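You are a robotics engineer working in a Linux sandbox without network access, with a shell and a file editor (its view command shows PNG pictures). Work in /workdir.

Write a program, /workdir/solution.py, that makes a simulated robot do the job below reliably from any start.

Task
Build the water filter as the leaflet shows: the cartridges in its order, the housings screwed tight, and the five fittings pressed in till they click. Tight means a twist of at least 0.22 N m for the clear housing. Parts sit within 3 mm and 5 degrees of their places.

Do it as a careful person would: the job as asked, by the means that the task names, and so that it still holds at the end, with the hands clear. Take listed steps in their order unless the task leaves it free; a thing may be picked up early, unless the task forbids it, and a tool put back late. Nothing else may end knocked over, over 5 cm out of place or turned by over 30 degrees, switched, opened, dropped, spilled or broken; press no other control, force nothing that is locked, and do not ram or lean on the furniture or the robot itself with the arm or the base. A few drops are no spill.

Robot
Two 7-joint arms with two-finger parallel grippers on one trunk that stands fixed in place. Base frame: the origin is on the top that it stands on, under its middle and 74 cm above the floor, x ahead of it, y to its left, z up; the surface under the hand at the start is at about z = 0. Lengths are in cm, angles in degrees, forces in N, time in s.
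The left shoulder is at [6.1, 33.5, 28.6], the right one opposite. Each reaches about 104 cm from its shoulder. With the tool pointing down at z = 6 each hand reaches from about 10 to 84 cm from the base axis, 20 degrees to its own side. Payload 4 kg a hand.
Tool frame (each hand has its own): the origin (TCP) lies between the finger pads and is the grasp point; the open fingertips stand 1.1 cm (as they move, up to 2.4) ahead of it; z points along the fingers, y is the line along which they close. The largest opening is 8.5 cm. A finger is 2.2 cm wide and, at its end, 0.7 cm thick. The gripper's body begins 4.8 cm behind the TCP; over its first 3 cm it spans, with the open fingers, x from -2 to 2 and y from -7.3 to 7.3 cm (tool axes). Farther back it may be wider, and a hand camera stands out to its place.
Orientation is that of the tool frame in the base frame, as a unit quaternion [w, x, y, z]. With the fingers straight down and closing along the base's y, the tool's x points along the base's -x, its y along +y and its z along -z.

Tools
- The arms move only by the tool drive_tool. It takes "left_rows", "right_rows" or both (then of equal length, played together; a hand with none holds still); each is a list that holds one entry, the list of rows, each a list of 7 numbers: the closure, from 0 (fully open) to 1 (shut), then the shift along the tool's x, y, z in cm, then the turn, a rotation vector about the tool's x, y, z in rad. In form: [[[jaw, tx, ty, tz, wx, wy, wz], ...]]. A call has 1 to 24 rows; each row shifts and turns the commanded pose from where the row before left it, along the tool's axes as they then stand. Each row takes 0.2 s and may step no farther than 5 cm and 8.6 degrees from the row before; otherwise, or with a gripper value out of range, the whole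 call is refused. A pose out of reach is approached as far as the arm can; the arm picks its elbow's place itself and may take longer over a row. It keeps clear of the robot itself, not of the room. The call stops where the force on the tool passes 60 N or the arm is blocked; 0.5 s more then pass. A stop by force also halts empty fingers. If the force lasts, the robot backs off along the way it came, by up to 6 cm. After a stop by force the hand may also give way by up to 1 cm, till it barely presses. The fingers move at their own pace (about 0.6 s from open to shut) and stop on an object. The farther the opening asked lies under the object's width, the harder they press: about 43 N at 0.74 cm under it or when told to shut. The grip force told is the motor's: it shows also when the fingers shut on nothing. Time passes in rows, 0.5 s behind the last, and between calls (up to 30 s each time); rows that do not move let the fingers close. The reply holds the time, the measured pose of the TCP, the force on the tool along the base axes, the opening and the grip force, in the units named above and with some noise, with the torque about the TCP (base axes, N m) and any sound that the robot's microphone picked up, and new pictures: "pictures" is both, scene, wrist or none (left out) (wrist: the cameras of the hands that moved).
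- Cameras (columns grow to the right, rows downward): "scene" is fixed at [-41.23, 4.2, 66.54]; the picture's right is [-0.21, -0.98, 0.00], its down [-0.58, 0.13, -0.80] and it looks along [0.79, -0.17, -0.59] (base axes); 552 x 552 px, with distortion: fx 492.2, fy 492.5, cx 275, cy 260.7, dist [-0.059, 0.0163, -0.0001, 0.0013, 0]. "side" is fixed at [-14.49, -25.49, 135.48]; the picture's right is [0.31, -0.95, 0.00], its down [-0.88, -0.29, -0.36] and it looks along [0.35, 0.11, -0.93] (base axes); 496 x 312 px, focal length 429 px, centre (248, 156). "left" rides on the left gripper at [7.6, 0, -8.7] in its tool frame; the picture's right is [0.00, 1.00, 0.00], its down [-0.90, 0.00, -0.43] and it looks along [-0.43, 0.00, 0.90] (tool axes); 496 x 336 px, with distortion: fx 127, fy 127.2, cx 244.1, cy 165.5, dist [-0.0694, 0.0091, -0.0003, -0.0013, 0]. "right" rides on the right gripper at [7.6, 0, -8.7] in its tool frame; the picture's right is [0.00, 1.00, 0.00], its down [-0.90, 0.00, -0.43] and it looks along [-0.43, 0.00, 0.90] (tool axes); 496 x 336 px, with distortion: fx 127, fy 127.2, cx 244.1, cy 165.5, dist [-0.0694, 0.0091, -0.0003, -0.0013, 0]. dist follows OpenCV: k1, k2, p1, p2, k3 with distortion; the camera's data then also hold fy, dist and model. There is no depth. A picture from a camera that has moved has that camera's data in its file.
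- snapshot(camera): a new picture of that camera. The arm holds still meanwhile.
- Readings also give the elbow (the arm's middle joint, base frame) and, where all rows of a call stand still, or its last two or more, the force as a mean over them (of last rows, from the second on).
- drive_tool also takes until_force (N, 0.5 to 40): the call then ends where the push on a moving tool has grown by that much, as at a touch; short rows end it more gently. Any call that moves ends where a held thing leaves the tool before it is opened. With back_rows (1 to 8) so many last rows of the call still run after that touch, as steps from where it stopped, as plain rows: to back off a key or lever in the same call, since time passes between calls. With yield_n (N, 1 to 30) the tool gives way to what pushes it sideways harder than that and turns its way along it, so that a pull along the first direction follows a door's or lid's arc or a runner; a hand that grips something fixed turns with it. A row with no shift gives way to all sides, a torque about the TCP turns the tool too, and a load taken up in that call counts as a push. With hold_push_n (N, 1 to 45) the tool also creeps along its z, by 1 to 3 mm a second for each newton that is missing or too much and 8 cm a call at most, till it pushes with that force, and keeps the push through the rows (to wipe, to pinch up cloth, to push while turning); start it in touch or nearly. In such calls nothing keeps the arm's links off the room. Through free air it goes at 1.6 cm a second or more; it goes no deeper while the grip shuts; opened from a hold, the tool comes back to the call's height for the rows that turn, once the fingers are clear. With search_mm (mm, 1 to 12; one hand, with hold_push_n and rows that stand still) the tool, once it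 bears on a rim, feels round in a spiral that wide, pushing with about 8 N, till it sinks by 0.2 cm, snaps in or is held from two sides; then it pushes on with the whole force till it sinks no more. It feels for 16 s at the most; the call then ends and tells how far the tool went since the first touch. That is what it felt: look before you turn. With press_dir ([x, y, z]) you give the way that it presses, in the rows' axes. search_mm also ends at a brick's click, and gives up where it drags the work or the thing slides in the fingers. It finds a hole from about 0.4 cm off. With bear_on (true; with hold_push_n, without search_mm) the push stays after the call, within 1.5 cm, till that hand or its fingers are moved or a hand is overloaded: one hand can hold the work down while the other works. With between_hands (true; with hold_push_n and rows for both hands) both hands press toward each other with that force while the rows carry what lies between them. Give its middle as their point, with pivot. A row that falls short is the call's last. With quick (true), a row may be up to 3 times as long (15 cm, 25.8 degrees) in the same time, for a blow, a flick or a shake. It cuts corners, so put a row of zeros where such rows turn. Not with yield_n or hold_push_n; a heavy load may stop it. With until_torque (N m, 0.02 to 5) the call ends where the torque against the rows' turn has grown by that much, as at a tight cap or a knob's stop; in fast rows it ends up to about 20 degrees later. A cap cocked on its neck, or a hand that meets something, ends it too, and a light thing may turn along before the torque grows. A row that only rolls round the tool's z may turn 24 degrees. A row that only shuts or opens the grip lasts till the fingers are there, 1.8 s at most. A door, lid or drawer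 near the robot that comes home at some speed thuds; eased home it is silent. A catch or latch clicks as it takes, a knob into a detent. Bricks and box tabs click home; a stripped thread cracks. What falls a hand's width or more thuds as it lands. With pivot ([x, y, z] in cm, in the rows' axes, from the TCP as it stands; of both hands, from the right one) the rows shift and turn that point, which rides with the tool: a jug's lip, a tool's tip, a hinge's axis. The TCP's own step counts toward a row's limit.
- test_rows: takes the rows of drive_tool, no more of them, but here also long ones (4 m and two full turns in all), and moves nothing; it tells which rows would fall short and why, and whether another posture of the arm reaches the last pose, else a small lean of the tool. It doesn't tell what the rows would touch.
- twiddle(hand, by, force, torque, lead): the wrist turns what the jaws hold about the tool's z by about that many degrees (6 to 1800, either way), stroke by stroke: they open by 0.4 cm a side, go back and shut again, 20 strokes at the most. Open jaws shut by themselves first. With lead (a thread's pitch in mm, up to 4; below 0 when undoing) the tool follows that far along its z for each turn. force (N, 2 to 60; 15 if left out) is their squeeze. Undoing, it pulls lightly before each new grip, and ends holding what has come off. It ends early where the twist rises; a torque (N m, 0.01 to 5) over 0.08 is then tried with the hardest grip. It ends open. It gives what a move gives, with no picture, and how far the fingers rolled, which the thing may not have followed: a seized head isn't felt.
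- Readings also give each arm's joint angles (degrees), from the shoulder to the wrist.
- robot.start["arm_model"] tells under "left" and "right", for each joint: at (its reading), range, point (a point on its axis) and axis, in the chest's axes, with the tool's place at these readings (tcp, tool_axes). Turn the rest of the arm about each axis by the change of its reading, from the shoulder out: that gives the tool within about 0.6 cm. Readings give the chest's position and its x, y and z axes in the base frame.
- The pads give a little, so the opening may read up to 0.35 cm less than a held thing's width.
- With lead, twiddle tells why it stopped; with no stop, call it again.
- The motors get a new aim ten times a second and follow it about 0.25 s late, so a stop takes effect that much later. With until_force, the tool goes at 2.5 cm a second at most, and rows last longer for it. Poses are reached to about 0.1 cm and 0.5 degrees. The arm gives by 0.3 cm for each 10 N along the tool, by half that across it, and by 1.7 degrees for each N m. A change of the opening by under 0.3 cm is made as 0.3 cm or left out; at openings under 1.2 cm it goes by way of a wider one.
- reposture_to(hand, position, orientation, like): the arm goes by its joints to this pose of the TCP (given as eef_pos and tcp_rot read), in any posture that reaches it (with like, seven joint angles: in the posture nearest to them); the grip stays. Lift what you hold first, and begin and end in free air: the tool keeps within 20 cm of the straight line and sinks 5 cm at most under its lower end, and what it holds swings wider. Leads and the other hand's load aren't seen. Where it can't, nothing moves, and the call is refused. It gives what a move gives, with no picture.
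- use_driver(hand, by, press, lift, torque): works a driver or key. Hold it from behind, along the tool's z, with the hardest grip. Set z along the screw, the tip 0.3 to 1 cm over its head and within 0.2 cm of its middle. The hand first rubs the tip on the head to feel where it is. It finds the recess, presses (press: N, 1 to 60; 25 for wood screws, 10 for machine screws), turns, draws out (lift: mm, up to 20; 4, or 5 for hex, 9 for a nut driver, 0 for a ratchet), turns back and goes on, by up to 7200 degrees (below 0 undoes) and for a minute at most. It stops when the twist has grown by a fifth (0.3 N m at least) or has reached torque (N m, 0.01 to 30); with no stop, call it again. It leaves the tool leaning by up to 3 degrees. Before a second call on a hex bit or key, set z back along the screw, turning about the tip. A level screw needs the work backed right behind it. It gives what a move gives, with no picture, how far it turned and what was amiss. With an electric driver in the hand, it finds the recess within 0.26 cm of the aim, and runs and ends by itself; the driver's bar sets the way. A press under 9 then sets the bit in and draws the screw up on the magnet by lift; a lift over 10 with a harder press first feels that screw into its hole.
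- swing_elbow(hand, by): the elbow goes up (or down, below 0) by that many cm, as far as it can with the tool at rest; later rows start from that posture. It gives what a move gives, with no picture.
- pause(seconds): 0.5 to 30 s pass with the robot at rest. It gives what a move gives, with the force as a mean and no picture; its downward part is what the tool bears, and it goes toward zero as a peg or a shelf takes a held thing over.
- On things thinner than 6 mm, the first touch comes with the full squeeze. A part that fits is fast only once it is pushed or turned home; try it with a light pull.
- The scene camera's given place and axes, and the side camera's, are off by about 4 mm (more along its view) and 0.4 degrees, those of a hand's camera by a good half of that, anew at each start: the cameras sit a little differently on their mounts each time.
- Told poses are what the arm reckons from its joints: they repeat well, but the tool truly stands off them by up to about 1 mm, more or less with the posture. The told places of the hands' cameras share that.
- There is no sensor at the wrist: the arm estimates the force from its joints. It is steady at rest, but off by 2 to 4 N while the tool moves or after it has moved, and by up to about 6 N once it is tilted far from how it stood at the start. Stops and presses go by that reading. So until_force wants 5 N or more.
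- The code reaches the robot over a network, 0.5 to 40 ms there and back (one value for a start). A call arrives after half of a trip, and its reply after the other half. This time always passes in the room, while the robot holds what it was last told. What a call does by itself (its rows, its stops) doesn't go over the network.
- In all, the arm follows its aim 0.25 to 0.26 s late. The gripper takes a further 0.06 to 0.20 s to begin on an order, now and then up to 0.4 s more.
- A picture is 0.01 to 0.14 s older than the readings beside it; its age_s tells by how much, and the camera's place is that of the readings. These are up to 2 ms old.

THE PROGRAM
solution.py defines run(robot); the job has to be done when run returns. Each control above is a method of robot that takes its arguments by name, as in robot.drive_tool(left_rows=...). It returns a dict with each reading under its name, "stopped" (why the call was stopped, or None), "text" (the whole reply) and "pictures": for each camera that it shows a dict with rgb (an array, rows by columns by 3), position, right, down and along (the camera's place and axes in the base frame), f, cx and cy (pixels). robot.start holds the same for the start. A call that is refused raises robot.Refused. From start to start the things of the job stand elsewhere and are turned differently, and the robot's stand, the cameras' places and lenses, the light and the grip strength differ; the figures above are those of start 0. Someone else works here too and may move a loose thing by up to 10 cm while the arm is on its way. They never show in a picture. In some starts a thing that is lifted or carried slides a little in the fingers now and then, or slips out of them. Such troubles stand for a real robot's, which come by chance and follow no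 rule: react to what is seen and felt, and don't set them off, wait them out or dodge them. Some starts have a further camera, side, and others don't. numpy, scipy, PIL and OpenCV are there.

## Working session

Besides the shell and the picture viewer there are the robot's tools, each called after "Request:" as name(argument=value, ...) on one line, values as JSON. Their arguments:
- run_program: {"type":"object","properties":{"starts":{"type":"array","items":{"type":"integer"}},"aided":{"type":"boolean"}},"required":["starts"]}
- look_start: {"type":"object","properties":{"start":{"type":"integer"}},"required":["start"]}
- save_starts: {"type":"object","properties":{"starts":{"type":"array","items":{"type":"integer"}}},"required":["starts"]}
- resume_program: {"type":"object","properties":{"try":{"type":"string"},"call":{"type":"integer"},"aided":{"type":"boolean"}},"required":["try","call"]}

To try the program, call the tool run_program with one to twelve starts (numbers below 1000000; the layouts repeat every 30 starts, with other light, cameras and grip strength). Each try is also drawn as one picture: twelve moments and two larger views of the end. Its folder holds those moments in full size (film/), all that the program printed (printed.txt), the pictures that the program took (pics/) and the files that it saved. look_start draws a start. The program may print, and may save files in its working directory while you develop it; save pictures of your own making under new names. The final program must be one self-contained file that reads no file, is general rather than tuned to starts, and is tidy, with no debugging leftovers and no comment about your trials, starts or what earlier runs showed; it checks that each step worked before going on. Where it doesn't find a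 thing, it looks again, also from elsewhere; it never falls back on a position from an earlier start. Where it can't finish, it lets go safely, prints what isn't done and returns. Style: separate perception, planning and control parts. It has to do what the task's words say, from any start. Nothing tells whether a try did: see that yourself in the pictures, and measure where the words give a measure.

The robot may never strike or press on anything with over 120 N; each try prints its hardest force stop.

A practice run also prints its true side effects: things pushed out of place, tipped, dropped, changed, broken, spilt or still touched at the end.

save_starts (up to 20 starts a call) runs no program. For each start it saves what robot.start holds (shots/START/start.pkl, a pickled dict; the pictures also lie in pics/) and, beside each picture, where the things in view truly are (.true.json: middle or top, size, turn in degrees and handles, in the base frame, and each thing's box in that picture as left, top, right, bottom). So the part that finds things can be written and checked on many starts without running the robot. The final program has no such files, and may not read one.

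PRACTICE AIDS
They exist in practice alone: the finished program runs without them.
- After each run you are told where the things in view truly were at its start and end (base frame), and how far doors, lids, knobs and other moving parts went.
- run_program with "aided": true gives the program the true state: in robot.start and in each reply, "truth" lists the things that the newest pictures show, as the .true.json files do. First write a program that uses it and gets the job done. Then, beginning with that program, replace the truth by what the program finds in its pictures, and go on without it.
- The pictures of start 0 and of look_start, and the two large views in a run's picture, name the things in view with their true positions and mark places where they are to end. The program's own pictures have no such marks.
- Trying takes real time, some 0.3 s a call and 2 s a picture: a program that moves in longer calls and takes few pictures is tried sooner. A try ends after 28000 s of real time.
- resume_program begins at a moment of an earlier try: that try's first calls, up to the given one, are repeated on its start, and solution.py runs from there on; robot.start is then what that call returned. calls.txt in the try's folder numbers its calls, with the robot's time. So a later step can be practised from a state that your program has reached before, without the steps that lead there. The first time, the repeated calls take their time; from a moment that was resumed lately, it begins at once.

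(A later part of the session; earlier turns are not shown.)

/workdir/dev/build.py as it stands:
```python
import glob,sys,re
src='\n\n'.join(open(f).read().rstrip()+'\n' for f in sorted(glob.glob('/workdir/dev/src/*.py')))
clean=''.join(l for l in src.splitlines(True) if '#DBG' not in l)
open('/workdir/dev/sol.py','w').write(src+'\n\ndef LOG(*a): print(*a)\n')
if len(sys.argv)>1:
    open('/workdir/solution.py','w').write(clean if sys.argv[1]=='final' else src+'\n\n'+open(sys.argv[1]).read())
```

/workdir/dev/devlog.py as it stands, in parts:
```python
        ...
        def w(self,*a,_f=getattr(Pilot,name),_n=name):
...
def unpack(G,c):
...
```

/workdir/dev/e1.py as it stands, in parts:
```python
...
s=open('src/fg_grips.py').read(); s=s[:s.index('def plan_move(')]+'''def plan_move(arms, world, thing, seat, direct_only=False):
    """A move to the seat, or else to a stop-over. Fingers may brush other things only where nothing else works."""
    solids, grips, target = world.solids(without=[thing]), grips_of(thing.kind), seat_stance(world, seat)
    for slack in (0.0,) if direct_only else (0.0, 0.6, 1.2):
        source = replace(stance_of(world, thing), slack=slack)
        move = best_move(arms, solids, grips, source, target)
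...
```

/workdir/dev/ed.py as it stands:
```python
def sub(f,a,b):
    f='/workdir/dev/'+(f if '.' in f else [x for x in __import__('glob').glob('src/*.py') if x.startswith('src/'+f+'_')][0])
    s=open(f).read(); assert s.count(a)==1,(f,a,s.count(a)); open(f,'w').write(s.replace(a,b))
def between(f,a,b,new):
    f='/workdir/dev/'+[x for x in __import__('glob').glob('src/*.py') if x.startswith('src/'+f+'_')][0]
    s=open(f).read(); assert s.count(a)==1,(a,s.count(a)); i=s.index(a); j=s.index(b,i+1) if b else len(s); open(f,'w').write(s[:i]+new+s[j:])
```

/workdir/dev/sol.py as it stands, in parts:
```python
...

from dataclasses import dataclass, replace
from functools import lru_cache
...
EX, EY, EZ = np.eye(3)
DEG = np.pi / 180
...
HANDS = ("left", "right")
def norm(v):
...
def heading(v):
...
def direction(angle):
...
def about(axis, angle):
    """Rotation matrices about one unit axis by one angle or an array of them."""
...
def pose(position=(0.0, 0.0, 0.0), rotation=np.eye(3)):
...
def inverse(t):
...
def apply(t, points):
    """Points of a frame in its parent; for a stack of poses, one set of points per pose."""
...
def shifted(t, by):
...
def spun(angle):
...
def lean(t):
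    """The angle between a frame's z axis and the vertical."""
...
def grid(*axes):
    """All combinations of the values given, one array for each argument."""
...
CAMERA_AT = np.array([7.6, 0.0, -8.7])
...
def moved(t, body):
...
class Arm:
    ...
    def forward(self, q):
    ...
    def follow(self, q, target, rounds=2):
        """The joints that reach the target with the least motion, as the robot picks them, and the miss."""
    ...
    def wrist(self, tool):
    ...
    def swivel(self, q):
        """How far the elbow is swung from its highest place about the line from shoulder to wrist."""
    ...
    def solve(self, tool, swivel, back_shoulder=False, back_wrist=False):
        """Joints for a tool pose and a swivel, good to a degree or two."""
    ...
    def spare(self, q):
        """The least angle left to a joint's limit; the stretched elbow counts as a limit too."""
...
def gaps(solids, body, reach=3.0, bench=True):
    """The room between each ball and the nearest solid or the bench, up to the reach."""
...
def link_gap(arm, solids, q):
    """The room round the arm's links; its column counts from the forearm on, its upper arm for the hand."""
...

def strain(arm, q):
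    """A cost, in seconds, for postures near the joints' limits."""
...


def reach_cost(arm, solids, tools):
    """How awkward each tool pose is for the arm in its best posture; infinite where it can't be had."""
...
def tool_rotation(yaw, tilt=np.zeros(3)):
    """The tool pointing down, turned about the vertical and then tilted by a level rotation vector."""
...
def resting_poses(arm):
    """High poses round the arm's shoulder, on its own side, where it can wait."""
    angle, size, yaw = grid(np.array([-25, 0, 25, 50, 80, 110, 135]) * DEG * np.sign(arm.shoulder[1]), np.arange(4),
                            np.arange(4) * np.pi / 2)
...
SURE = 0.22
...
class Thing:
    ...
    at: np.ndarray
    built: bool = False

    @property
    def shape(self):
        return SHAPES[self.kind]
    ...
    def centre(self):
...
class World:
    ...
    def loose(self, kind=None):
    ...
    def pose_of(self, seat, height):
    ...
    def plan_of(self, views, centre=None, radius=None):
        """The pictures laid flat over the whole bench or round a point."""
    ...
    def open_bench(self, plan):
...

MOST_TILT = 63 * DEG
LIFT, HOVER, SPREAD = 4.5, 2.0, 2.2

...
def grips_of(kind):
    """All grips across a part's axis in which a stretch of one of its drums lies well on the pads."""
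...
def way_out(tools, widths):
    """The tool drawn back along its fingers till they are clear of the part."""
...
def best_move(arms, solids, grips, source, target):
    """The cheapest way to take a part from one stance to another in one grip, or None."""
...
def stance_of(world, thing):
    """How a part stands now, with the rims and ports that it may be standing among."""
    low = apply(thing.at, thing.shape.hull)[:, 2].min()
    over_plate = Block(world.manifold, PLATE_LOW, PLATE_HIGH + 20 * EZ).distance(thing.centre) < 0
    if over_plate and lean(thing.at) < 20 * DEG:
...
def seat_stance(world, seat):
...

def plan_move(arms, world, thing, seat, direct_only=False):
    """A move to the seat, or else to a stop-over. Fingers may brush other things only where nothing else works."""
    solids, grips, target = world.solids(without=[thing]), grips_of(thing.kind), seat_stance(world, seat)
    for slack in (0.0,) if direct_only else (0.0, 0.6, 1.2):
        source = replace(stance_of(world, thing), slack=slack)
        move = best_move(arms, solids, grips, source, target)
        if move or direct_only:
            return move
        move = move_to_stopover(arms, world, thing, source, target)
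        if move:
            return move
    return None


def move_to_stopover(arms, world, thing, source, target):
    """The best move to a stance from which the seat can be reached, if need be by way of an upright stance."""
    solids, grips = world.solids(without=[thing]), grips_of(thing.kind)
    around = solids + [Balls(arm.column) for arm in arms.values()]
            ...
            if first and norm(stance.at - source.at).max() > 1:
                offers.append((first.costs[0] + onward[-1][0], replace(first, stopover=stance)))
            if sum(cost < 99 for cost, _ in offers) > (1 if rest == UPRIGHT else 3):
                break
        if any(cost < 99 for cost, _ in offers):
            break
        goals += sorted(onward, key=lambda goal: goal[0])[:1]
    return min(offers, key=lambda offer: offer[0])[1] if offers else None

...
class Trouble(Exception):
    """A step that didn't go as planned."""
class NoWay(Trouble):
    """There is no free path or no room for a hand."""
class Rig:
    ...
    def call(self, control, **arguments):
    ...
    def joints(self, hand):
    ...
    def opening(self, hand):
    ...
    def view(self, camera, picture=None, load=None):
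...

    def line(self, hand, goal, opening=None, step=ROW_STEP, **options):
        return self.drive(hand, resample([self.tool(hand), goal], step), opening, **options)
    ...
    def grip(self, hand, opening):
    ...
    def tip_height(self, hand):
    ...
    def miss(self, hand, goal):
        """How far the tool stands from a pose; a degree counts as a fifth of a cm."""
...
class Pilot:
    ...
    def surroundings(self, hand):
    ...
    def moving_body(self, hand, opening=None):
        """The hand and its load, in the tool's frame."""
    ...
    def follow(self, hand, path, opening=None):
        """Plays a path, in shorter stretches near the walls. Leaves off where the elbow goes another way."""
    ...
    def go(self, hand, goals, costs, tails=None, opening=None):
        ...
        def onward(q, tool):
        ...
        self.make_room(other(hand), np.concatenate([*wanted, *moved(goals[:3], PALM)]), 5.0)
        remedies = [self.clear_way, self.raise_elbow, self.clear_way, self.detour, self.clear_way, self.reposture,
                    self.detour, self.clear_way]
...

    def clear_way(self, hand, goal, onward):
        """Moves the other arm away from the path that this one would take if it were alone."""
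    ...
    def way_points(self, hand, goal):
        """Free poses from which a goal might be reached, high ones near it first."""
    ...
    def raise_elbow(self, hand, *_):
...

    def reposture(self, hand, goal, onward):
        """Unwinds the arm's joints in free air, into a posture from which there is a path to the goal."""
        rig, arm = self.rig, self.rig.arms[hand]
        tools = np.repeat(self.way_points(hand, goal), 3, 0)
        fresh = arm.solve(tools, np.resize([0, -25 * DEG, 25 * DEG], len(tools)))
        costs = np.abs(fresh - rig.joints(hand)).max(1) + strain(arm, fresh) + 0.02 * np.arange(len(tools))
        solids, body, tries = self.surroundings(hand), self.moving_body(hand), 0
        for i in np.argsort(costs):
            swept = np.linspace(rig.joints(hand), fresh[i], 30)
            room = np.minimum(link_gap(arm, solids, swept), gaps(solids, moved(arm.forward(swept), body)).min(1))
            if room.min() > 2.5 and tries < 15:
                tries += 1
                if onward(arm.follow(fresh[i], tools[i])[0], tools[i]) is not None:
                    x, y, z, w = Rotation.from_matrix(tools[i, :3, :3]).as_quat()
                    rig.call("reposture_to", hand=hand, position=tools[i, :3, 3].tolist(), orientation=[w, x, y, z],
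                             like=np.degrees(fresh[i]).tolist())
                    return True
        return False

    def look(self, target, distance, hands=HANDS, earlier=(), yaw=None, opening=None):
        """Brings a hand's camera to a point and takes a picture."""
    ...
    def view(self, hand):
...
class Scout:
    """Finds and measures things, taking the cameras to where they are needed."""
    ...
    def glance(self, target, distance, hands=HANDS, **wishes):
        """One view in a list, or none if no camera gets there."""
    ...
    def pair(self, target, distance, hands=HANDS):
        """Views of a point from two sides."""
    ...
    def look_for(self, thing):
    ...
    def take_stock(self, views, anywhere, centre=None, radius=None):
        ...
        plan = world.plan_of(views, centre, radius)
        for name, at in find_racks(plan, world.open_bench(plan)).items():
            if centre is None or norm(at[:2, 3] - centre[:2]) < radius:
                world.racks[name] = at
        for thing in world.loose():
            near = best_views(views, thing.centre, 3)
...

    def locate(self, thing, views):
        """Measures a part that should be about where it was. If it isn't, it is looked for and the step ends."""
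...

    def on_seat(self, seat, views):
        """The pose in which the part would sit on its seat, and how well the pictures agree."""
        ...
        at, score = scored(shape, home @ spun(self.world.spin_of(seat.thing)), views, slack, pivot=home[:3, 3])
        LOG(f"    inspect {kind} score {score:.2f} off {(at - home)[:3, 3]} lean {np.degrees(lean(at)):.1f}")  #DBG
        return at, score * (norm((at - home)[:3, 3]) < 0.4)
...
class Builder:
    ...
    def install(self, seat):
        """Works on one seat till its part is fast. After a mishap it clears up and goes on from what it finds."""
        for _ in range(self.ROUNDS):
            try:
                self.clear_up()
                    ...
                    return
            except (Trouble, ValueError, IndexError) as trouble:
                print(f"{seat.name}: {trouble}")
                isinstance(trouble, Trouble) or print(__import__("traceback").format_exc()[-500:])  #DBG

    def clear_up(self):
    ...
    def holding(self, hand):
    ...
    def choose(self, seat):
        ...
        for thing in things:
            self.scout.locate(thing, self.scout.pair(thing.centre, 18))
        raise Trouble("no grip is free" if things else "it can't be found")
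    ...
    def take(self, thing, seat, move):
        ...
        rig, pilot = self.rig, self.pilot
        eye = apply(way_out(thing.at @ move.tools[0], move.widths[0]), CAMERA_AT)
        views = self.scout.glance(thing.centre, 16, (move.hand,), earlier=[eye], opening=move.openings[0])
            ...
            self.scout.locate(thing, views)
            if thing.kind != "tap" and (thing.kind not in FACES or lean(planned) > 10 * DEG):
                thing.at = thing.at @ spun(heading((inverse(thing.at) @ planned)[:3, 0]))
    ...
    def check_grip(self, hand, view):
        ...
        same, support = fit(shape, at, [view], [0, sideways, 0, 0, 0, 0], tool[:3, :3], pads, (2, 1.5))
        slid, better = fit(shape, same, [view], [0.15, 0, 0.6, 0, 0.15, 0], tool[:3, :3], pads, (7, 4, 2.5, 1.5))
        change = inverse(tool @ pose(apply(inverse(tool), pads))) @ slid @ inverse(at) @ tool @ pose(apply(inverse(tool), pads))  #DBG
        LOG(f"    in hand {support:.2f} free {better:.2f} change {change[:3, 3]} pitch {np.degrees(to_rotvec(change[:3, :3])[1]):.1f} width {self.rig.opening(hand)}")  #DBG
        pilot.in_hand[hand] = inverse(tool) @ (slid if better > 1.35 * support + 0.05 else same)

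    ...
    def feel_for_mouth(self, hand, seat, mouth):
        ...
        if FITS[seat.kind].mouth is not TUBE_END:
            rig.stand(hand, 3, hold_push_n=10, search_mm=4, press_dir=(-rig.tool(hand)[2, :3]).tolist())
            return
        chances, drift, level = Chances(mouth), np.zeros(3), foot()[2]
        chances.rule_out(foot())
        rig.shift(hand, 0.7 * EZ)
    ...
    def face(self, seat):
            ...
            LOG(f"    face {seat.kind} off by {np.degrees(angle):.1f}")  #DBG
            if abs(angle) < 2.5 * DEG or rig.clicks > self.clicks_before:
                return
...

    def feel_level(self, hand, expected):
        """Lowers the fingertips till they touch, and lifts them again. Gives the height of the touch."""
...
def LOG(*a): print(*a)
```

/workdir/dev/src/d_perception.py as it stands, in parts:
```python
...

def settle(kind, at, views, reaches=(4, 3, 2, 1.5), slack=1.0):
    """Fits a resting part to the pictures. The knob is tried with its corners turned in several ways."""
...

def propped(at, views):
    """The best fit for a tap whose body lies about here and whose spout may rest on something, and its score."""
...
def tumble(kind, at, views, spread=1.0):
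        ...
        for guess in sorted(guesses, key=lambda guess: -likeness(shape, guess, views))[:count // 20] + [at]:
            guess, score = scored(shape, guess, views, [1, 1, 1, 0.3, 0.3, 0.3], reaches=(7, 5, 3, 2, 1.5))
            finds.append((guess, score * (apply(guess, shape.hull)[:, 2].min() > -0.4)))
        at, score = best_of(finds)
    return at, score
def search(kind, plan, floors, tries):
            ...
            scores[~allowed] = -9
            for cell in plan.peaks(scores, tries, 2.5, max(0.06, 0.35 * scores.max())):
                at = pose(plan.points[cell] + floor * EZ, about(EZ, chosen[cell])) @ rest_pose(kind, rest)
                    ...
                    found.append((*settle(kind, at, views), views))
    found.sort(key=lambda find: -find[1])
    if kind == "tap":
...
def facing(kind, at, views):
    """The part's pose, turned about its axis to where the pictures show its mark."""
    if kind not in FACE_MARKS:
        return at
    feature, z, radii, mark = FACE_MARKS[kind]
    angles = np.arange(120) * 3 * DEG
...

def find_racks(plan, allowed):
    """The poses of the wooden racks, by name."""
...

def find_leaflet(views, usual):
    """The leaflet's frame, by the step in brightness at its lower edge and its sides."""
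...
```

View /workdir/v/a.png

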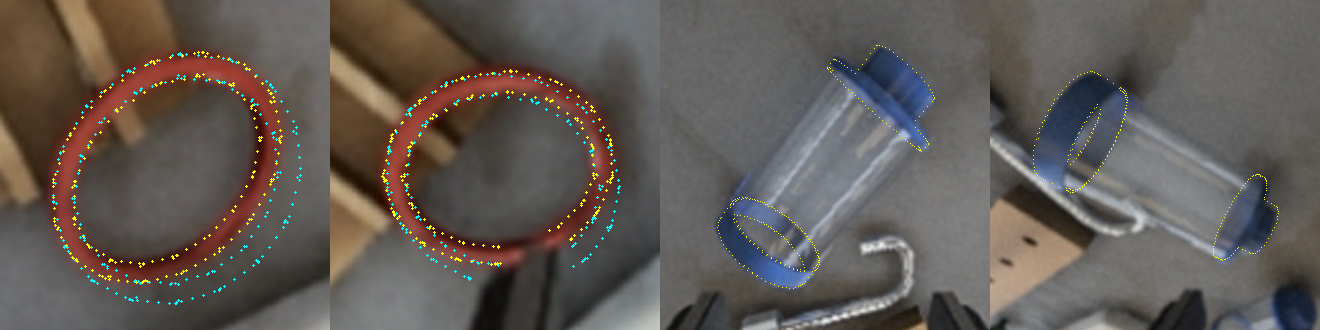

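```bash
cd /workdir/dev; PYTHONPATH=. python3 - <<'E'
from ed import *
between('d','def settle(','def propped(','''def match(kind, at, views, slack, reaches=(4, 3, 2, 1.5)):
    """Fits a part to the pictures. The knob is tried with its corners turned in several ways."""
    if kind != "knob":
        return scored(SHAPES[kind], at, views, slack, reaches=reaches)
    spins = spun(np.arange(4) * 18 * DEG)
    slack = np.maximum(slack, [0, 0, 0.15 * (abs(at[2, 2]) < 0.99), 0, 0, 0.1])
    finds = (scored(KNOB_WITH_CORNERS, at @ spin, views, slack, reaches=reaches) for spin in spins)
    return best_of((found @ inverse(spin), score) for (found, score), spin in zip(finds, spins))


def settle(kind, at, views):
    """Fits a part that rests on a level top."""
    return match(kind, at, views, [1, 1, 0, 0, 0, 0.3 * (abs(at[2, 2]) < 0.99)])


def leaning(kind, at, views):
    """Fits a part that may lean on something."""
    at, score = match(kind, at, views, [0.7, 0.7, 0.7, 0.3, 0.3, 0.3], (6, 4, 3, 2, 1.5))
    return at, score * (apply(at, SHAPES[kind].hull)[:, 2].min() > -0.4)


''')
sub('d','''            guess, score = scored(shape, guess, views, [1, 1, 1, 0.3, 0.3, 0.3], reaches=(7, 5, 3, 2, 1.5))
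            finds.append((guess, score * (apply(guess, shape.hull)[:, 2].min() > -0.4)))
''','''            finds.append(leaning(kind, guess, views))
''')
between('d','            for cell in plan.peaks(scores, tries','    found.sort(','''            for i, cell in enumerate(plan.peaks(scores, tries, 2.5, max(0.06, 0.35 * scores.max()))):
                yaws = chosen[cell] + np.arange(8 if size < 5 and len(angles) > 1 and i == 0 else 1) * np.pi / 4
                guesses = pose(plan.points[cell] + floor * EZ, about(EZ, yaws)) @ rest_pose(kind, rest)
                views = best_views(plan.views, apply(guesses[0], SHAPES[kind].middle), 4)
                if views:
                    found.append((*best_of(settle(kind, at, views) for at in guesses), views))
''')
between('d','def find_racks(','def find_leaflet(','''def find_racks(plan, allowed, known):
    """The poses of the wooden racks, by name. A known one keeps its pose unless it shows clearly better nearby."""
    racks = dict(known)
    for name, size in RACKS.items():
        low, high = -size / 2, size / 2
        template = [patch("wood", size[2], box_points(low, high, 0.4), 1),
                    patch("wood", size[2], frame_points(low, high, 1.5, 0.4), -1)]
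        if name == "tube" and name not in known:
            template += [patch("blue", z, PEGS.a[:, :2], 0.3) for z in (2.0, 5.0)]
        if name == "seal" and name not in known:
            template.append(patch("red", size[2], box_points(low, high, 0.4), 4))
        scores, angles = plan.best(template, np.arange(0, 180, 2) * DEG)
        free, least = allowed.copy(), 0.42
        for taken in racks.keys() - {name}:
            free &= ~plan.within(racks[taken], -RACKS[taken] / 2 - 1, RACKS[taken] / 2 + 1)
        if name in known:
            apart = norm(plan.points - known[name][:3, 3])
            free &= (apart < 12) & (apart.min() < 1)
            least = max(least, plan.match(template, heading(known[name][:3, 0])).flat[apart.argmin()] + 0.12)
        scores[~free] = -9
        cell = np.unravel_index(scores.argmax(), scores.shape)
        if scores[cell] > least:
            racks[name] = pose(plan.points[cell], about(EZ, angles[cell]))
    return racks


''')
sub('d','''    if kind not in FACE_MARKS:
        return at
''','''    if kind not in FACE_MARKS or kind == "knob" and lean(at) > 20 * DEG:
        return at
''')
sub('i','''        for name, at in find_racks(plan, world.open_bench(plan)).items():
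            if centre is None or norm(at[:2, 3] - centre[:2]) < radius:
                world.racks[name] = at
''','''        world.racks = find_racks(plan, world.open_bench(plan), world.racks if world.surveyed else {})
''')
between('i','    def locate(','    def on_seat(','''    def measure(self, thing, views):
        """Finds a part's pose round its last place, at rest or leaning. Tells whether it was made out."""
        world, kind = self.world, thing.kind
        plan = world.plan_of(views, thing.centre, 3.0)
        near = norm((plan.points - thing.centre)[..., :2]) < 3.0
        floors = [(z, cells & near, rests) for z, cells, rests in world.floors(plan, kind, [thing])]
        at, score = settle(kind, thing.at, views)
        finds = [(at, 1.1 * score)] + search(kind, plan, floors, 2)
        at, score = best_of(finds)
        if len(views) > 1:
            if kind == "tap" or abs(np.sin(2 * lean(at))) > 0.1:
                at = match(kind, at, views, [0.3, 0.3, 0.2, 0.08, 0.08, 0.08], (3, 2, 1.5))[0]
            free, better = best_of(leaning(kind, guess, views) for guess, _ in finds[:5])
            LOG(f"    leaning {better:.2f} lean {np.degrees(lean(free)):.0f} {'TAKEN' * bool(better > 1.35 * score + 0.05)}")  #DBG
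            at, score = (free, better) if better > 1.35 * score + 0.05 else (at, score)
        LOG(f"    locate {kind} score {score:.2f} newest {match(kind, at, views[-1:], np.zeros(6), (1.5,))[1]:.2f} lean {np.degrees(lean(at)):.0f} at {apply(at, thing.shape.middle)} moved {apply(at, thing.shape.middle) - thing.centre}")  #DBG
        if score > SURE:
            thing.at = facing(kind, at, views)
        return score > SURE

    def locate(self, thing, hands=HANDS, least=1, **wishes):
        """Looks at a part from ever new sides till it is made out. If it isn't, it is looked for and the step ends."""
        views = []
        for _ in range(3):
            views += self.glance(thing.centre, 16, hands, earlier=thing.eyes[-3:], **wishes)
            thing.eyes += [view.eye for view in views[-1:]]
            if len(views) >= least and self.measure(thing, views):
                return views
        if views:
            self.look_for(thing)
            raise Trouble("the part is no longer where it was")
        return views

    def still_there(self, thing, view):
        return match(thing.kind, thing.at, [view], np.zeros(6), (1.5,))[1] > 0.4 * SURE

''')
sub('f','''    built: bool = False

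''','''    built: bool = False
    eyes: list = field(default_factory=list)

''')
sub('a','from dataclasses import dataclass, replace','from dataclasses import dataclass, field, replace')
sub('i','''        LOG(f"    inspect {kind}''','''        if PORT_LOOKS.get(kind) == MARKS[kind]:
            bore = Shape([drum(PORT_TOP - 0.05, PORT_TOP, 0.35, PORT_LOOKS[kind])])
            LOG(f"    bore covered {likeness(bore, self.world.pose_of(seat, 0.0), views):.2f}")  #DBG
            score *= ramp(likeness(bore, self.world.pose_of(seat, 0.0), views), 0.3, 0.7)
        LOG(f"    inspect {kind}''')
sub('fg','''    low = apply(thing.at, thing.shape.hull)[:, 2].min()
    over_plate''','''    low = max(apply(thing.at, thing.shape.hull)[:, 2].min(), 0)
    over_plate''')
E
python3 build.py; cat > t41.py <<'E'
from tv import *
import devlog
def world(run,ck):
    c=pickle.load(open(sorted(glob.glob(f'/workdir/runs/{run}/ckpt/{ck}_*'))[0],'rb')); return devlog.unpack(vars(sol),c)
sol.LOG=print
for run,ids,kind,c,ck in (('15',(160,161),'plug',(40.3,17.1,0),'15'),('15',(161,162),'plug',(40.3,17.1,0),'15'),('19',(37,38),'seal',(37.7,11.2,1.6),'02'),('20',(165,166),'knob',(40.1,50.4,0),'19'),('17',(168,169),'tap',(44,-20,0),'18')):
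    run='028_start'+run; w,seats=world(run,ck); w.things=[t for t in w.things if t.built]; t=Thing(kind,pose(c)@rest_pose(kind,RESTS[kind][0])); t0=time.time()
    Scout(None,None,w).measure(t,[runview(run,i) for i in ids]); print(time.time()-t0)
for run,ids in (('15',(166,167,168)),('16',(154,155))):
    run='028_start'+run; w,seats=world(run,'15'); s=seats[15]; s.thing=w.loose('plug')[0]; sol.LOG=lambda *a:'bore' in a[0] and print(*a)
    for i in ids: Scout(None,None,w).on_seat(s,[runview(run,i)])
import re
for r in (12,17,18,20,21,22,23):
    run=f'028_start{r}'; T=open(f'/workdir/runs/{run}/log.txt').read(); w,seats=world(run,'19'); out=[]
    for i,k in re.findall(r' view (\d+) .*\n(?:.*manifold.*\n)? +inspect (plug|knob|connector)',T):
        bore=Shape([drum(PORT_TOP-0.05,PORT_TOP,0.35,PORT_LOOKS[k])]); out.append(k[0]+'%.2f'%likeness(bore,w.manifold@pose((*PORTS[k],0)),[runview(run,int(i))]))
    print(r,*out)
E
python3 t41.py
```

```text
    leaning 0.72 lean 111 TAKEN
    locate plug score 0.72 newest 0.78 lean 111 at [40.33 17.5   1.81] moved [0.03 0.4  0.51]
0.3627500534057617
    leaning 0.75 lean 111 
    locate plug score 0.67 newest 0.53 lean 0 at [40.28 17.05  1.3 ] moved [-0.02 -0.05 -0.  ]
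0.3164072036743164
    leaning 0.78 lean 17 TAKEN
    locate seal score 0.78 newest 0.77 lean 17 at [37.82 11.18  1.33] moved [ 0.12 -0.02 -0.51]
0.535053014755249
    leaning 0.36 lean 93 
    locate knob score 0.26 newest 0.10 lean 90 at [40.04 50.23  1.5 ] moved [-0.06 -0.17  0.  ]
3.1130425930023193
    leaning 0.47 lean 78 
    locate tap score 0.35 newest 0.35 lean 78 at [ 43.74 -21.8    2.28] moved [-0.26 -1.8   1.32]
2.38169002532959
    bore covered 0.36
    bore covered 0.22
    bore covered 0.35
    bore covered 0.01
    bore covered 0.47
12 p1.00 c1.00 k1.00 k1.00 k1.00
17 p1.00 c1.00 k0.89 k1.00
18 p1.00 c1.00 k0.99 k1.00
20 p1.00 c1.00 k1.00 k1.00 k1.00
21 p1.00 c1.00 k1.00 k0.98 k0.99 k0.97 k1.00
22 p1.00 c1.00 k1.00 k0.89 k0.82 k1.00
23 p1.00 c1.00 k1.00 k1.00 k1.00 k1.00
```

```bash
cd /workdir/dev; PYTHONPATH=. python3 - <<'E'
from ed import *
sub('i','views), 0.3, 0.7)','views), 0.5, 0.8)')
# ---- motion
between('e','def strain(','def reach_cost(','''def turned_over(q):
    """How far the wrist or the shoulder has gone over to its other side, from 0 to 1."""
    return np.maximum(ramp(np.abs(q[..., 4]), 100 * DEG, 140 * DEG),
                      ramp(np.abs(q[..., 2]), 60 * DEG, 100 * DEG) * ramp(-q[..., 1], -5 * DEG, 5 * DEG))


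def strain(arm, q):
    """A cost, in seconds, for postures near the joints' limits."""
    return (0.012 * np.maximum(22 - arm.spare(q) / DEG, 0) ** 2 + 0.6 * np.sum((q[..., ::2] / np.pi) ** 4, -1)
            + 6 * turned_over(q))


''')
between('e','    angle, size, yaw = grid(np.array([-25',None,'''    angle, size, yaw = grid(np.array([-25, 0, 25, 50, 80, 110, 135]) * DEG * np.sign(arm.shoulder[1]), np.arange(5),
                            np.arange(4) * np.pi / 2)
    radius, z, tilt = np.array([(34, 17, 0), (40, 24, 0), (48, 22, 0), (46, 36, 0), (57, 54, 35)])[size].T
    tcp = arm.shoulder * [1, 1, 0] + radius[:, None] * direction(angle) + z[:, None] * EZ
    return pose(tcp, tool_rotation(yaw + angle, tilt[:, None] * DEG * direction(angle - np.pi / 2)))
''')
between('h','        remedies = [self.clear_way','    def clear_way(','''        if abs(arm.swivel(rig.joints(hand))) > 25 * DEG:
            self.raise_elbow(hand)
        remedies = [self.clear_way, self.raise_elbow, self.clear_way, self.detour, self.clear_way, self.reposture,
                    self.detour, self.clear_way, self.reposture, self.clear_way]
        untried, fussy = iter(remedies), True
        for _ in range(len(remedies) + 3):
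            path = self.plan(hand, goals, costs, tails, opening)
            if path is not None and fussy and turned_over(path.joints[-1]) > 0.5:
                fussy = False
                self.reposture(hand, goals[path.goal], onward)
            elif path is not None:
                self.follow(hand, path, opening)
                if rig.miss(hand, goals[path.goal]) < 0.8:
                    return path.goal
            elif not any(remedy(hand, goals[0], onward) for remedy in untried):
                break
        arm.dead_ends.append(arm.wrist(goals))
        raise NoWay(f"the {hand} hand finds no way")

''')
between('h','    def reposture(','    def look(','''    def reposture(self, hand, goal, onward):
        """Unwinds the arm's joints in free air, into a posture from which there is a plain path to the goal."""
        rig, arm = self.rig, self.rig.arms[hand]
        tools = np.repeat(self.way_points(hand, goal), 3, 0)
        fresh = arm.solve(tools, np.resize([0, -25 * DEG, 25 * DEG], len(tools)))
        costs = np.abs(fresh - rig.joints(hand)).max(1) + strain(arm, fresh) + 0.02 * np.arange(len(tools))
        solids, body, tries = self.surroundings(hand), self.moving_body(hand), 0
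        for i in np.argsort(costs):
            swept = np.linspace(rig.joints(hand), fresh[i], 40)
            room = np.minimum(link_gap(arm, solids, swept), gaps(solids, moved(arm.forward(swept), body)).min(1))
            if (room > np.minimum(2.5, room[0] - 0.1 + 0.3 * np.arange(len(room)))).all() and tries < 15:
                tries += 1
                path = onward(arm.follow(fresh[i], tools[i])[0], tools[i])
                if path is not None and turned_over(path.joints[-1]) < 0.5:
                    return rig.turn_joints(hand, fresh[i])
        return False

''')
sub('g','''    def line(self''','''    def turn_joints(self, hand, goal):
        """Takes an arm to a posture in short moves of its joints. Tells whether it moved at all."""
        start = self.joints(hand)
        for i, q in enumerate(np.linspace(start, goal, 2 + int(np.abs(goal - start).max() / (45 * DEG)))[1:]):
            tool = self.arms[hand].forward(q)
            x, y, z, w = Rotation.from_matrix(tool[:3, :3]).as_quat()
            try:
                self.call("reposture_to", hand=hand, position=tool[:3, 3].tolist(), orientation=[w, x, y, z],
                          like=np.degrees(q).tolist())
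            except Trouble:
                LOG("    reposture refused", np.degrees(q))  #DBG
                return i > 0
        return True

    def line(self''')
# ---- moves
between('fg','def plan_move(','def move_to_stopover(','''def plan_move(arms, world, thing, seat, direct_only=False):
    """A move to the seat, or else to a stop-over. Fingers may brush other things only where nothing else works."""
    solids, grips, target = world.solids(without=[thing]), grips_of(thing.kind), seat_stance(world, seat)
    for slack in (0.0, 0.6, 1.2):
        source = replace(stance_of(world, thing), slack=slack)
        move = best_move(arms, solids, grips, source, target)
        if move and move.costs[0] < AWKWARD:
            return move
        if direct_only:
            return None
        moves = [move for move in (move, move_to_stopover(arms, world, thing, source, target)) if move]
        if moves:
            return min(moves, key=lambda move: move.costs[0])
    return None


''')
sub('fg','''                offers.append((first.costs[0] + onward[-1][0], replace(first, stopover=stance)))
            if sum(cost < 99 for cost, _ in offers) > (1 if rest == UPRIGHT else 3):
                break
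        if any(cost < 99 for cost, _ in offers):
            break
''','''                offers.append(replace(first, costs=first.costs + onward[-1][0], stopover=stance))
            if sum(offer.costs[0] < 99 for offer in offers) > (1 if rest == UPRIGHT else 3):
                break
        if any(offer.costs[0] < 99 for offer in offers):
            break
''')
sub('fg','return min(offers, key=lambda offer: offer[0])[1] if offers else None','return min(offers, key=lambda offer: offer.costs[0], default=None)')
sub('fg','MOST_TILT = 63 * DEG\n','MOST_TILT, AWKWARD = 63 * DEG, 24.0\n')
# ---- builder
sub('j','''        for _ in range(self.ROUNDS):
''','''        for arm in self.rig.arms.values():
            arm.dead_ends.clear()
        for _ in range(self.ROUNDS):
''')
sub('j','''            except (Trouble, ValueError, IndexError) as trouble:
                print(f"{seat.name}: {trouble}")
''','''            except (Trouble, ValueError, IndexError) as trouble:
                print(f"{seat.name}: {trouble}")
                self.current = self.current if not isinstance(trouble, NoWay) else None
''')
sub('j','self.scout.locate(thing, self.scout.pair(thing.centre, 18))','self.scout.locate(thing, least=2)')
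between('j','        eye = apply(way_out(thing.at @ move.tools[0]','            if thing.kind != "tap" and','''        thing.eyes.append(apply(way_out(thing.at @ move.tools[0], move.widths[0]), CAMERA_AT))
        views, doubted = self.scout.locate(thing, (move.hand,), opening=move.openings[0]), False
        for _ in range(4):
            move, planned = plan_move(rig.arms, self.world, thing, seat), thing.at
            if move is None:
                raise Trouble("no grip is free")
            tools = planned @ move.tools
            tails = np.stack([tools, shifted(tools, stance_of(self.world, thing).rise * EZ)], 1)
            k = self.come_before(move.hand, tools, move.costs, move.widths, move.openings, tails)
            views = views[-2:] + [pilot.view(move.hand)]
            if not (self.scout.measure(thing, views) and self.scout.still_there(thing, views[-1]) or doubted):
                views, doubted = self.scout.locate(thing, least=2), True
                continue
''')
between('j','        slid, better = fit(shape, same','        change = inverse(','''        slid, better = same, support
        for reaches in ((2.5, 1.5), (7, 4, 2.5, 1.5)):
            found, met = fit(shape, same, [view], [0.15, 0, 0.6, 0, 0.15, 0], tool[:3, :3], pads, reaches)
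            slid, better = (found, met) if met > 1.35 * better + 0.05 else (slid, better)
''')
sub('j','inverse(tool) @ (slid if better > 1.35 * support + 0.05 else same)','inverse(tool) @ slid')
sub('j','''press_dir=(-rig.tool(hand)[2, :3]).tolist())
''','''press_dir=(-rig.tool(hand)[2, :3]).tolist())
            if norm((foot() - mouth)[:2]) > 0.6:
                raise Trouble("it has slid off its seat")
''')
between('j','        for _ in range(3):\n            stopped = rig.call("twiddle"','    def feel_level(','''        for _ in range(3):
            stopped = rig.call("twiddle", hand=hand, by=1200, force=25, torque=0.15, lead=3)["stopped"]
            if stopped:
                break
        tight = bool(stopped) and rig.opening(hand) > width and self.tighten(hand, width)
        if rig.opening(hand) < width / 2:
            seat.thing, thing.built, pilot.held[hand] = None, False, thing
            raise Trouble("it has left the fingers")
        rig.grip(hand, width + 0.8)
        thing.at = self.world.pose_of(seat, self.feel_level(hand, fitting.home + LID_TOP) - LID_TOP)
        high = thing.at[2, 3] > fitting.home + 0.35
        LOG(f"    housing tight {tight} foot {thing.at[2, 3]:.2f}")  #DBG
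        if high and (tight or not stopped):
            rig.call("twiddle", hand=hand, by=-1300, force=45, lead=-3)
            rig.grip(hand, 0.0)
            if self.holding(hand):
                seat.thing, thing.built, pilot.held[hand] = None, False, thing
                pilot.in_hand[hand] = inverse(rig.tool(hand)) @ self.world.pose_of(seat, rig.tip_height(hand) - 9.8)
                raise Trouble("it doesn't run down its thread")
        self.let_go(hand, width)
        if high or not tight:
            raise Trouble("it isn't down and tight")

''')
sub('j','if abs(angle) < 2.5 * DEG or','if abs(angle) < 1.8 * DEG or')
E
python3 build.py; cat dd; grep -n "repost\|swing_elbow" dry*.py mock*.py 2>/dev/null | head; grep -h "face " ../runs/028_start2[23]/log.txt ../runs/028_start15/log.txt | tr -s ' ' | tr '\n' ';'
```

```text
#!/bin/bash
# dd layouts... : dry runs, two at a time
printf '%s\n' "$@" | xargs -P2 -I{} sh -c 'timeout 500 python3 dry.py {} $V 2>&1 | tr "\n" " " | cut -c1-${W:-500} > /tmp/d{}.txt'
for l in "$@"; do cat /tmp/d$l.txt; done
dry.py:33:for name in ('raise_elbow','clear_way','detour','reposture'):
 face gauge off by -3.7; face gauge off by -1.7; face tap off by 55.5; face tap off by -0.2; face knob off by 29.3; face knob off by 3.8; face knob off by -2.2; face gauge off by 0.6; face tap off by -0.2; face knob off by -11.4; face knob off by 5.5; face knob off by 0.6; face gauge off by 1.8; face tap off by -2.5; face knob off by 24.4; face knob off by -0.3;
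```

```bash
cd /workdir/runs/028_start22; ls film | head -30 | tr '\n' ' '; cat printed.txt | head; ls pics | tail -3; grep -il gauge * 2>/dev/null; cd ../../dev; sed -n 1,32p dry.py | cut -c1-220
```

```text
00_0s.png 01_52s.png 02_99s.png 03_158s.png 04_251s.png 05_386s.png 06_534s.png 07_733s.png 08_1017s.png 09_1311s.png 10_1488s.png 11_1679s.png [1014] The filter is built.
992_left.png
994_left.json
994_left.png
log.txt
solution.py
"""dry run of the control flow on the kinematic stand-in, perception stubbed"""
from fake import *
import devlog,sys
G=vars(sol)
if sys.argv[1].isdigit() and len(sys.argv[1])<3:
    r=Fake(int(sys.argv[1])); rig=Rig(r); world=pickle.load(open(f'worlds/{sys.argv[1]}.pkl','rb')); world.surveyed=True; seats=[s for s in seats_in_order(CARTRIDGES)]
    for k in KIT:
        for _ in range(world.missing(k)): seats.remove([s for s in seats if s.kind==k][-1])
else:
    f=sorted(glob.glob(f'/workdir/runs/{sys.argv[1]}/ckpt/00*'))[0]; c=pickle.load(open(f,'rb'))
    r=Fake(0); r.start.update(c['state']); r.q={h:np.radians(c['state'][h+'_joint angles']) for h in HANDS}
    rig=Rig(r); world,seats=devlog.unpack(G,c)
ARMS.update(rig.arms); r.twiddle=lambda **k:{**r.reply(),'stopped':'twist'}
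pilot=Pilot(rig,world); scout=Scout(rig,pilot,world); b=Builder(rig,pilot,scout,world)
sol.LOG=lambda *a:None
class V:
    def __init__(s,e): s.eye=e
N=[0,0]
def view(h): N[1]+=1; return V(apply(rig.tool(h),CAMERA_AT))
pilot.view=view; scout.locate=lambda t,v:None; scout.track_manifold=lambda v:0; scout.dbg_pose=lambda *a:0
scout.mouth=lambda seat,v:world.pose_of(seat,0.)[:3,3]; b.check_grip=lambda *a:None; b.holding=lambda h:True
def insp(seat,views=None): pilot.look(world.pose_of(seat,FITS[seat.kind].home)[:3,3]+seat.thing.shape.middle,17); seat.thing.at=pose(world.pose_of(seat,FITS[seat.kind].home)[:3,3],about(EZ,heading(seat.thing.at[:3,0])))
b.inspect=insp; scout.sits=lambda seat:(insp(seat),True)[1]; b.feel_level=lambda h,e:e; sol.facing=lambda k,at,v:at
pr=b.press
def press(seat): pr(seat); rig.clicks+=1; return True
b.press=press; b.tighten=lambda h,w:(rig.grip(h,w+1.5),True)[1]
sc=b.screw
def tw(**k): rig.grip(k['hand'],4.9); return {**r.reply(),'stopped':'twist'}
r.twiddle=tw
call=rig.call
def cc(*a,**k): N[0]+=1; return call(*a,**k)
rig.call=cc
```

```bash
cd /workdir/dev; ls; wc -l src/*; cat dry.py; cat dd
```

```text
__pycache__
build.py
cal.pkl
dd
devlog.py
dry.py
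e1.py
e2.py
ed.py
fake.py
geo.py
kin0.py
kin1.py
lg
manif.pkl
mech.py
mount0r.pkl
opts.json
pf.py
rect.py
sol.py
src
src_bak1
t1.py
t10.py
t11.py
t12.py
t13.py
t14.py
t15.py
t16.py
t17.py
t18.py
t2.py
t20.py
t21.py
t22.py
t23.py
t24.py
t25.py
t26.py
t3.py
t30.py
t31.py
t32.py
t33.py
t34.py
t35.py
t36.py
t37.py
t38.py
t39.py
t4.py
t40.py
t41.py
t5.py
t6.py
t7.py
t8.py
t9.py
t_null.py
tv.py
whyno.py
worlds
x_hook.py
x_hop.py
x_job.py
x_small.py
x_survey.py
xl.py
   120 src/a_common.py
   248 src/b_models.py
   158 src/c_robot.py
   528 src/d_perception.py
   257 src/e_motion.py
   169 src/f_world.py
   283 src/fg_grips.py
   113 src/g_rig.py
   189 src/h_pilot.py
   212 src/i_scout.py
   480 src/j_builder.py
    32 src/k_run.py
  2789 total
"""dry run of the control flow on the kinematic stand-in, perception stubbed"""
from fake import *
import devlog,sys
G=vars(sol)
if sys.argv[1].isdigit() and len(sys.argv[1])<3:
    r=Fake(int(sys.argv[1])); rig=Rig(r); world=pickle.load(open(f'worlds/{sys.argv[1]}.pkl','rb')); world.surveyed=True; seats=[s for s in seats_in_order(CARTRIDGES)]
    for k in KIT:
        for _ in range(world.missing(k)): seats.remove([s for s in seats if s.kind==k][-1])
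else:
    f=sorted(glob.glob(f'/workdir/runs/{sys.argv[1]}/ckpt/00*'))[0]; c=pickle.load(open(f,'rb'))
    r=Fake(0); r.start.update(c['state']); r.q={h:np.radians(c['state'][h+'_joint angles']) for h in HANDS}
    rig=Rig(r); world,seats=devlog.unpack(G,c)
ARMS.update(rig.arms); r.twiddle=lambda **k:{**r.reply(),'stopped':'twist'}
pilot=Pilot(rig,world); scout=Scout(rig,pilot,world); b=Builder(rig,pilot,scout,world)
sol.LOG=lambda *a:None
class V:
    def __init__(s,e): s.eye=e
N=[0,0]
def view(h): N[1]+=1; return V(apply(rig.tool(h),CAMERA_AT))
pilot.view=view; scout.locate=lambda t,v:None; scout.track_manifold=lambda v:0; scout.dbg_pose=lambda *a:0
scout.mouth=lambda seat,v:world.pose_of(seat,0.)[:3,3]; b.check_grip=lambda *a:None; b.holding=lambda h:True
def insp(seat,views=None): pilot.look(world.pose_of(seat,FITS[seat.kind].home)[:3,3]+seat.thing.shape.middle,17); seat.thing.at=pose(world.pose_of(seat,FITS[seat.kind].home)[:3,3],about(EZ,heading(seat.thing.at[:3,0])))
b.inspect=insp; scout.sits=lambda seat:(insp(seat),True)[1]; b.feel_level=lambda h,e:e; sol.facing=lambda k,at,v:at
pr=b.press
def press(seat): pr(seat); rig.clicks+=1; return True
b.press=press; b.tighten=lambda h,w:(rig.grip(h,w+1.5),True)[1]
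sc=b.screw
def tw(**k): rig.grip(k['hand'],4.9); return {**r.reply(),'stopped':'twist'}
r.twiddle=tw
call=rig.call
def cc(*a,**k): N[0]+=1; return call(*a,**k)
rig.call=cc
for name in ('raise_elbow','clear_way','detour','reposture'):
    def w(self,*a,_f=getattr(Pilot,name),_n=name):
        x=_f(self,*a)
        if x: print(_n[:3].upper(),end=' ')
        return x
    setattr(Pilot,name,w)
b.ROUNDS=5; go=Pilot.go
def go2(self,hand,goals,costs,tails=None,opening=None):
    try: return go(self,hand,goals,costs,tails,opening)
    except NoWay:
        if len(sys.argv)>2:
            print('\nNOWAY',hand,sys._getframe(1).f_code.co_name,'other',np.degrees(rig.joints(other(hand))).round(),rig.tool(other(hand))[:3,3].round())
            __import__('whyno').why(hand,goals,costs,tails,self.surroundings(hand),self.moving_body(hand,opening),rig.joints(hand),rig.tool(hand),rig.arms[hand])
        raise
Pilot.go=go2
import os
FROM=int(os.environ.get('FROM',0)); TO=int(os.environ.get('TO',99)); rng=np.random.default_rng(int(os.environ.get('SEED',0)))
tk=b.take
def take(thing,seat,move):
    c=thing.centre; m=tk(thing,seat,move)
    if m.stopover or len(sys.argv)>2: print(f"[{thing.kind[:3]} {c[:2].round().astype(int).tolist()} {m.hand[0]}{m.costs[0]:.0f}"+(f">{m.stopover.at[:2,3].round().astype(int).tolist()}{'U' if lean(m.stopover.at)<.1 else ''}]" if m.stopover else ']'),end=' ')
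    return m
b.take=take
if 'SEED' in os.environ:
    for t in world.things:
        if t.kind in('seal','tube'): continue
        for _ in range(20):
            at=turned(shifted(t.at,rng.uniform(0,10)*direction(rng.uniform(0,7))),about(EZ,rng.uniform(-.5,.5)),t.centre)
            h=apply(at,t.shape.hull)
            if gaps(world.solids(without=[t])+[Balls(a.column) for a in rig.arms.values()],np.c_[h,np.zeros(len(h))],bench=False).min()>1.5: t.at=at; break
for k,s in enumerate(seats):
    if k<FROM:
        s.thing=world.loose(s.kind)[0]; s.thing.built=True; s.thing.at=world.pose_of(s,FITS[s.kind].home); continue
    if k>=TO: break
    t=time.process_time()
    b.install(s)
    if not s.done: print('FAILED',s.name); break
    if time.process_time()-t>6: print(s.kind[:3]+f'{time.process_time()-t:.0f}',end=' ')
print('L'+sys.argv[1],'calls',N,'t',round(r.t))
#!/bin/bash
# dd layouts... : dry runs, two at a time
printf '%s\n' "$@" | xargs -P2 -I{} sh -c 'timeout 500 python3 dry.py {} $V 2>&1 | tr "\n" " " | cut -c1-${W:-500} > /tmp/d{}.txt'
for l in "$@"; do cat /tmp/d$l.txt; done
```

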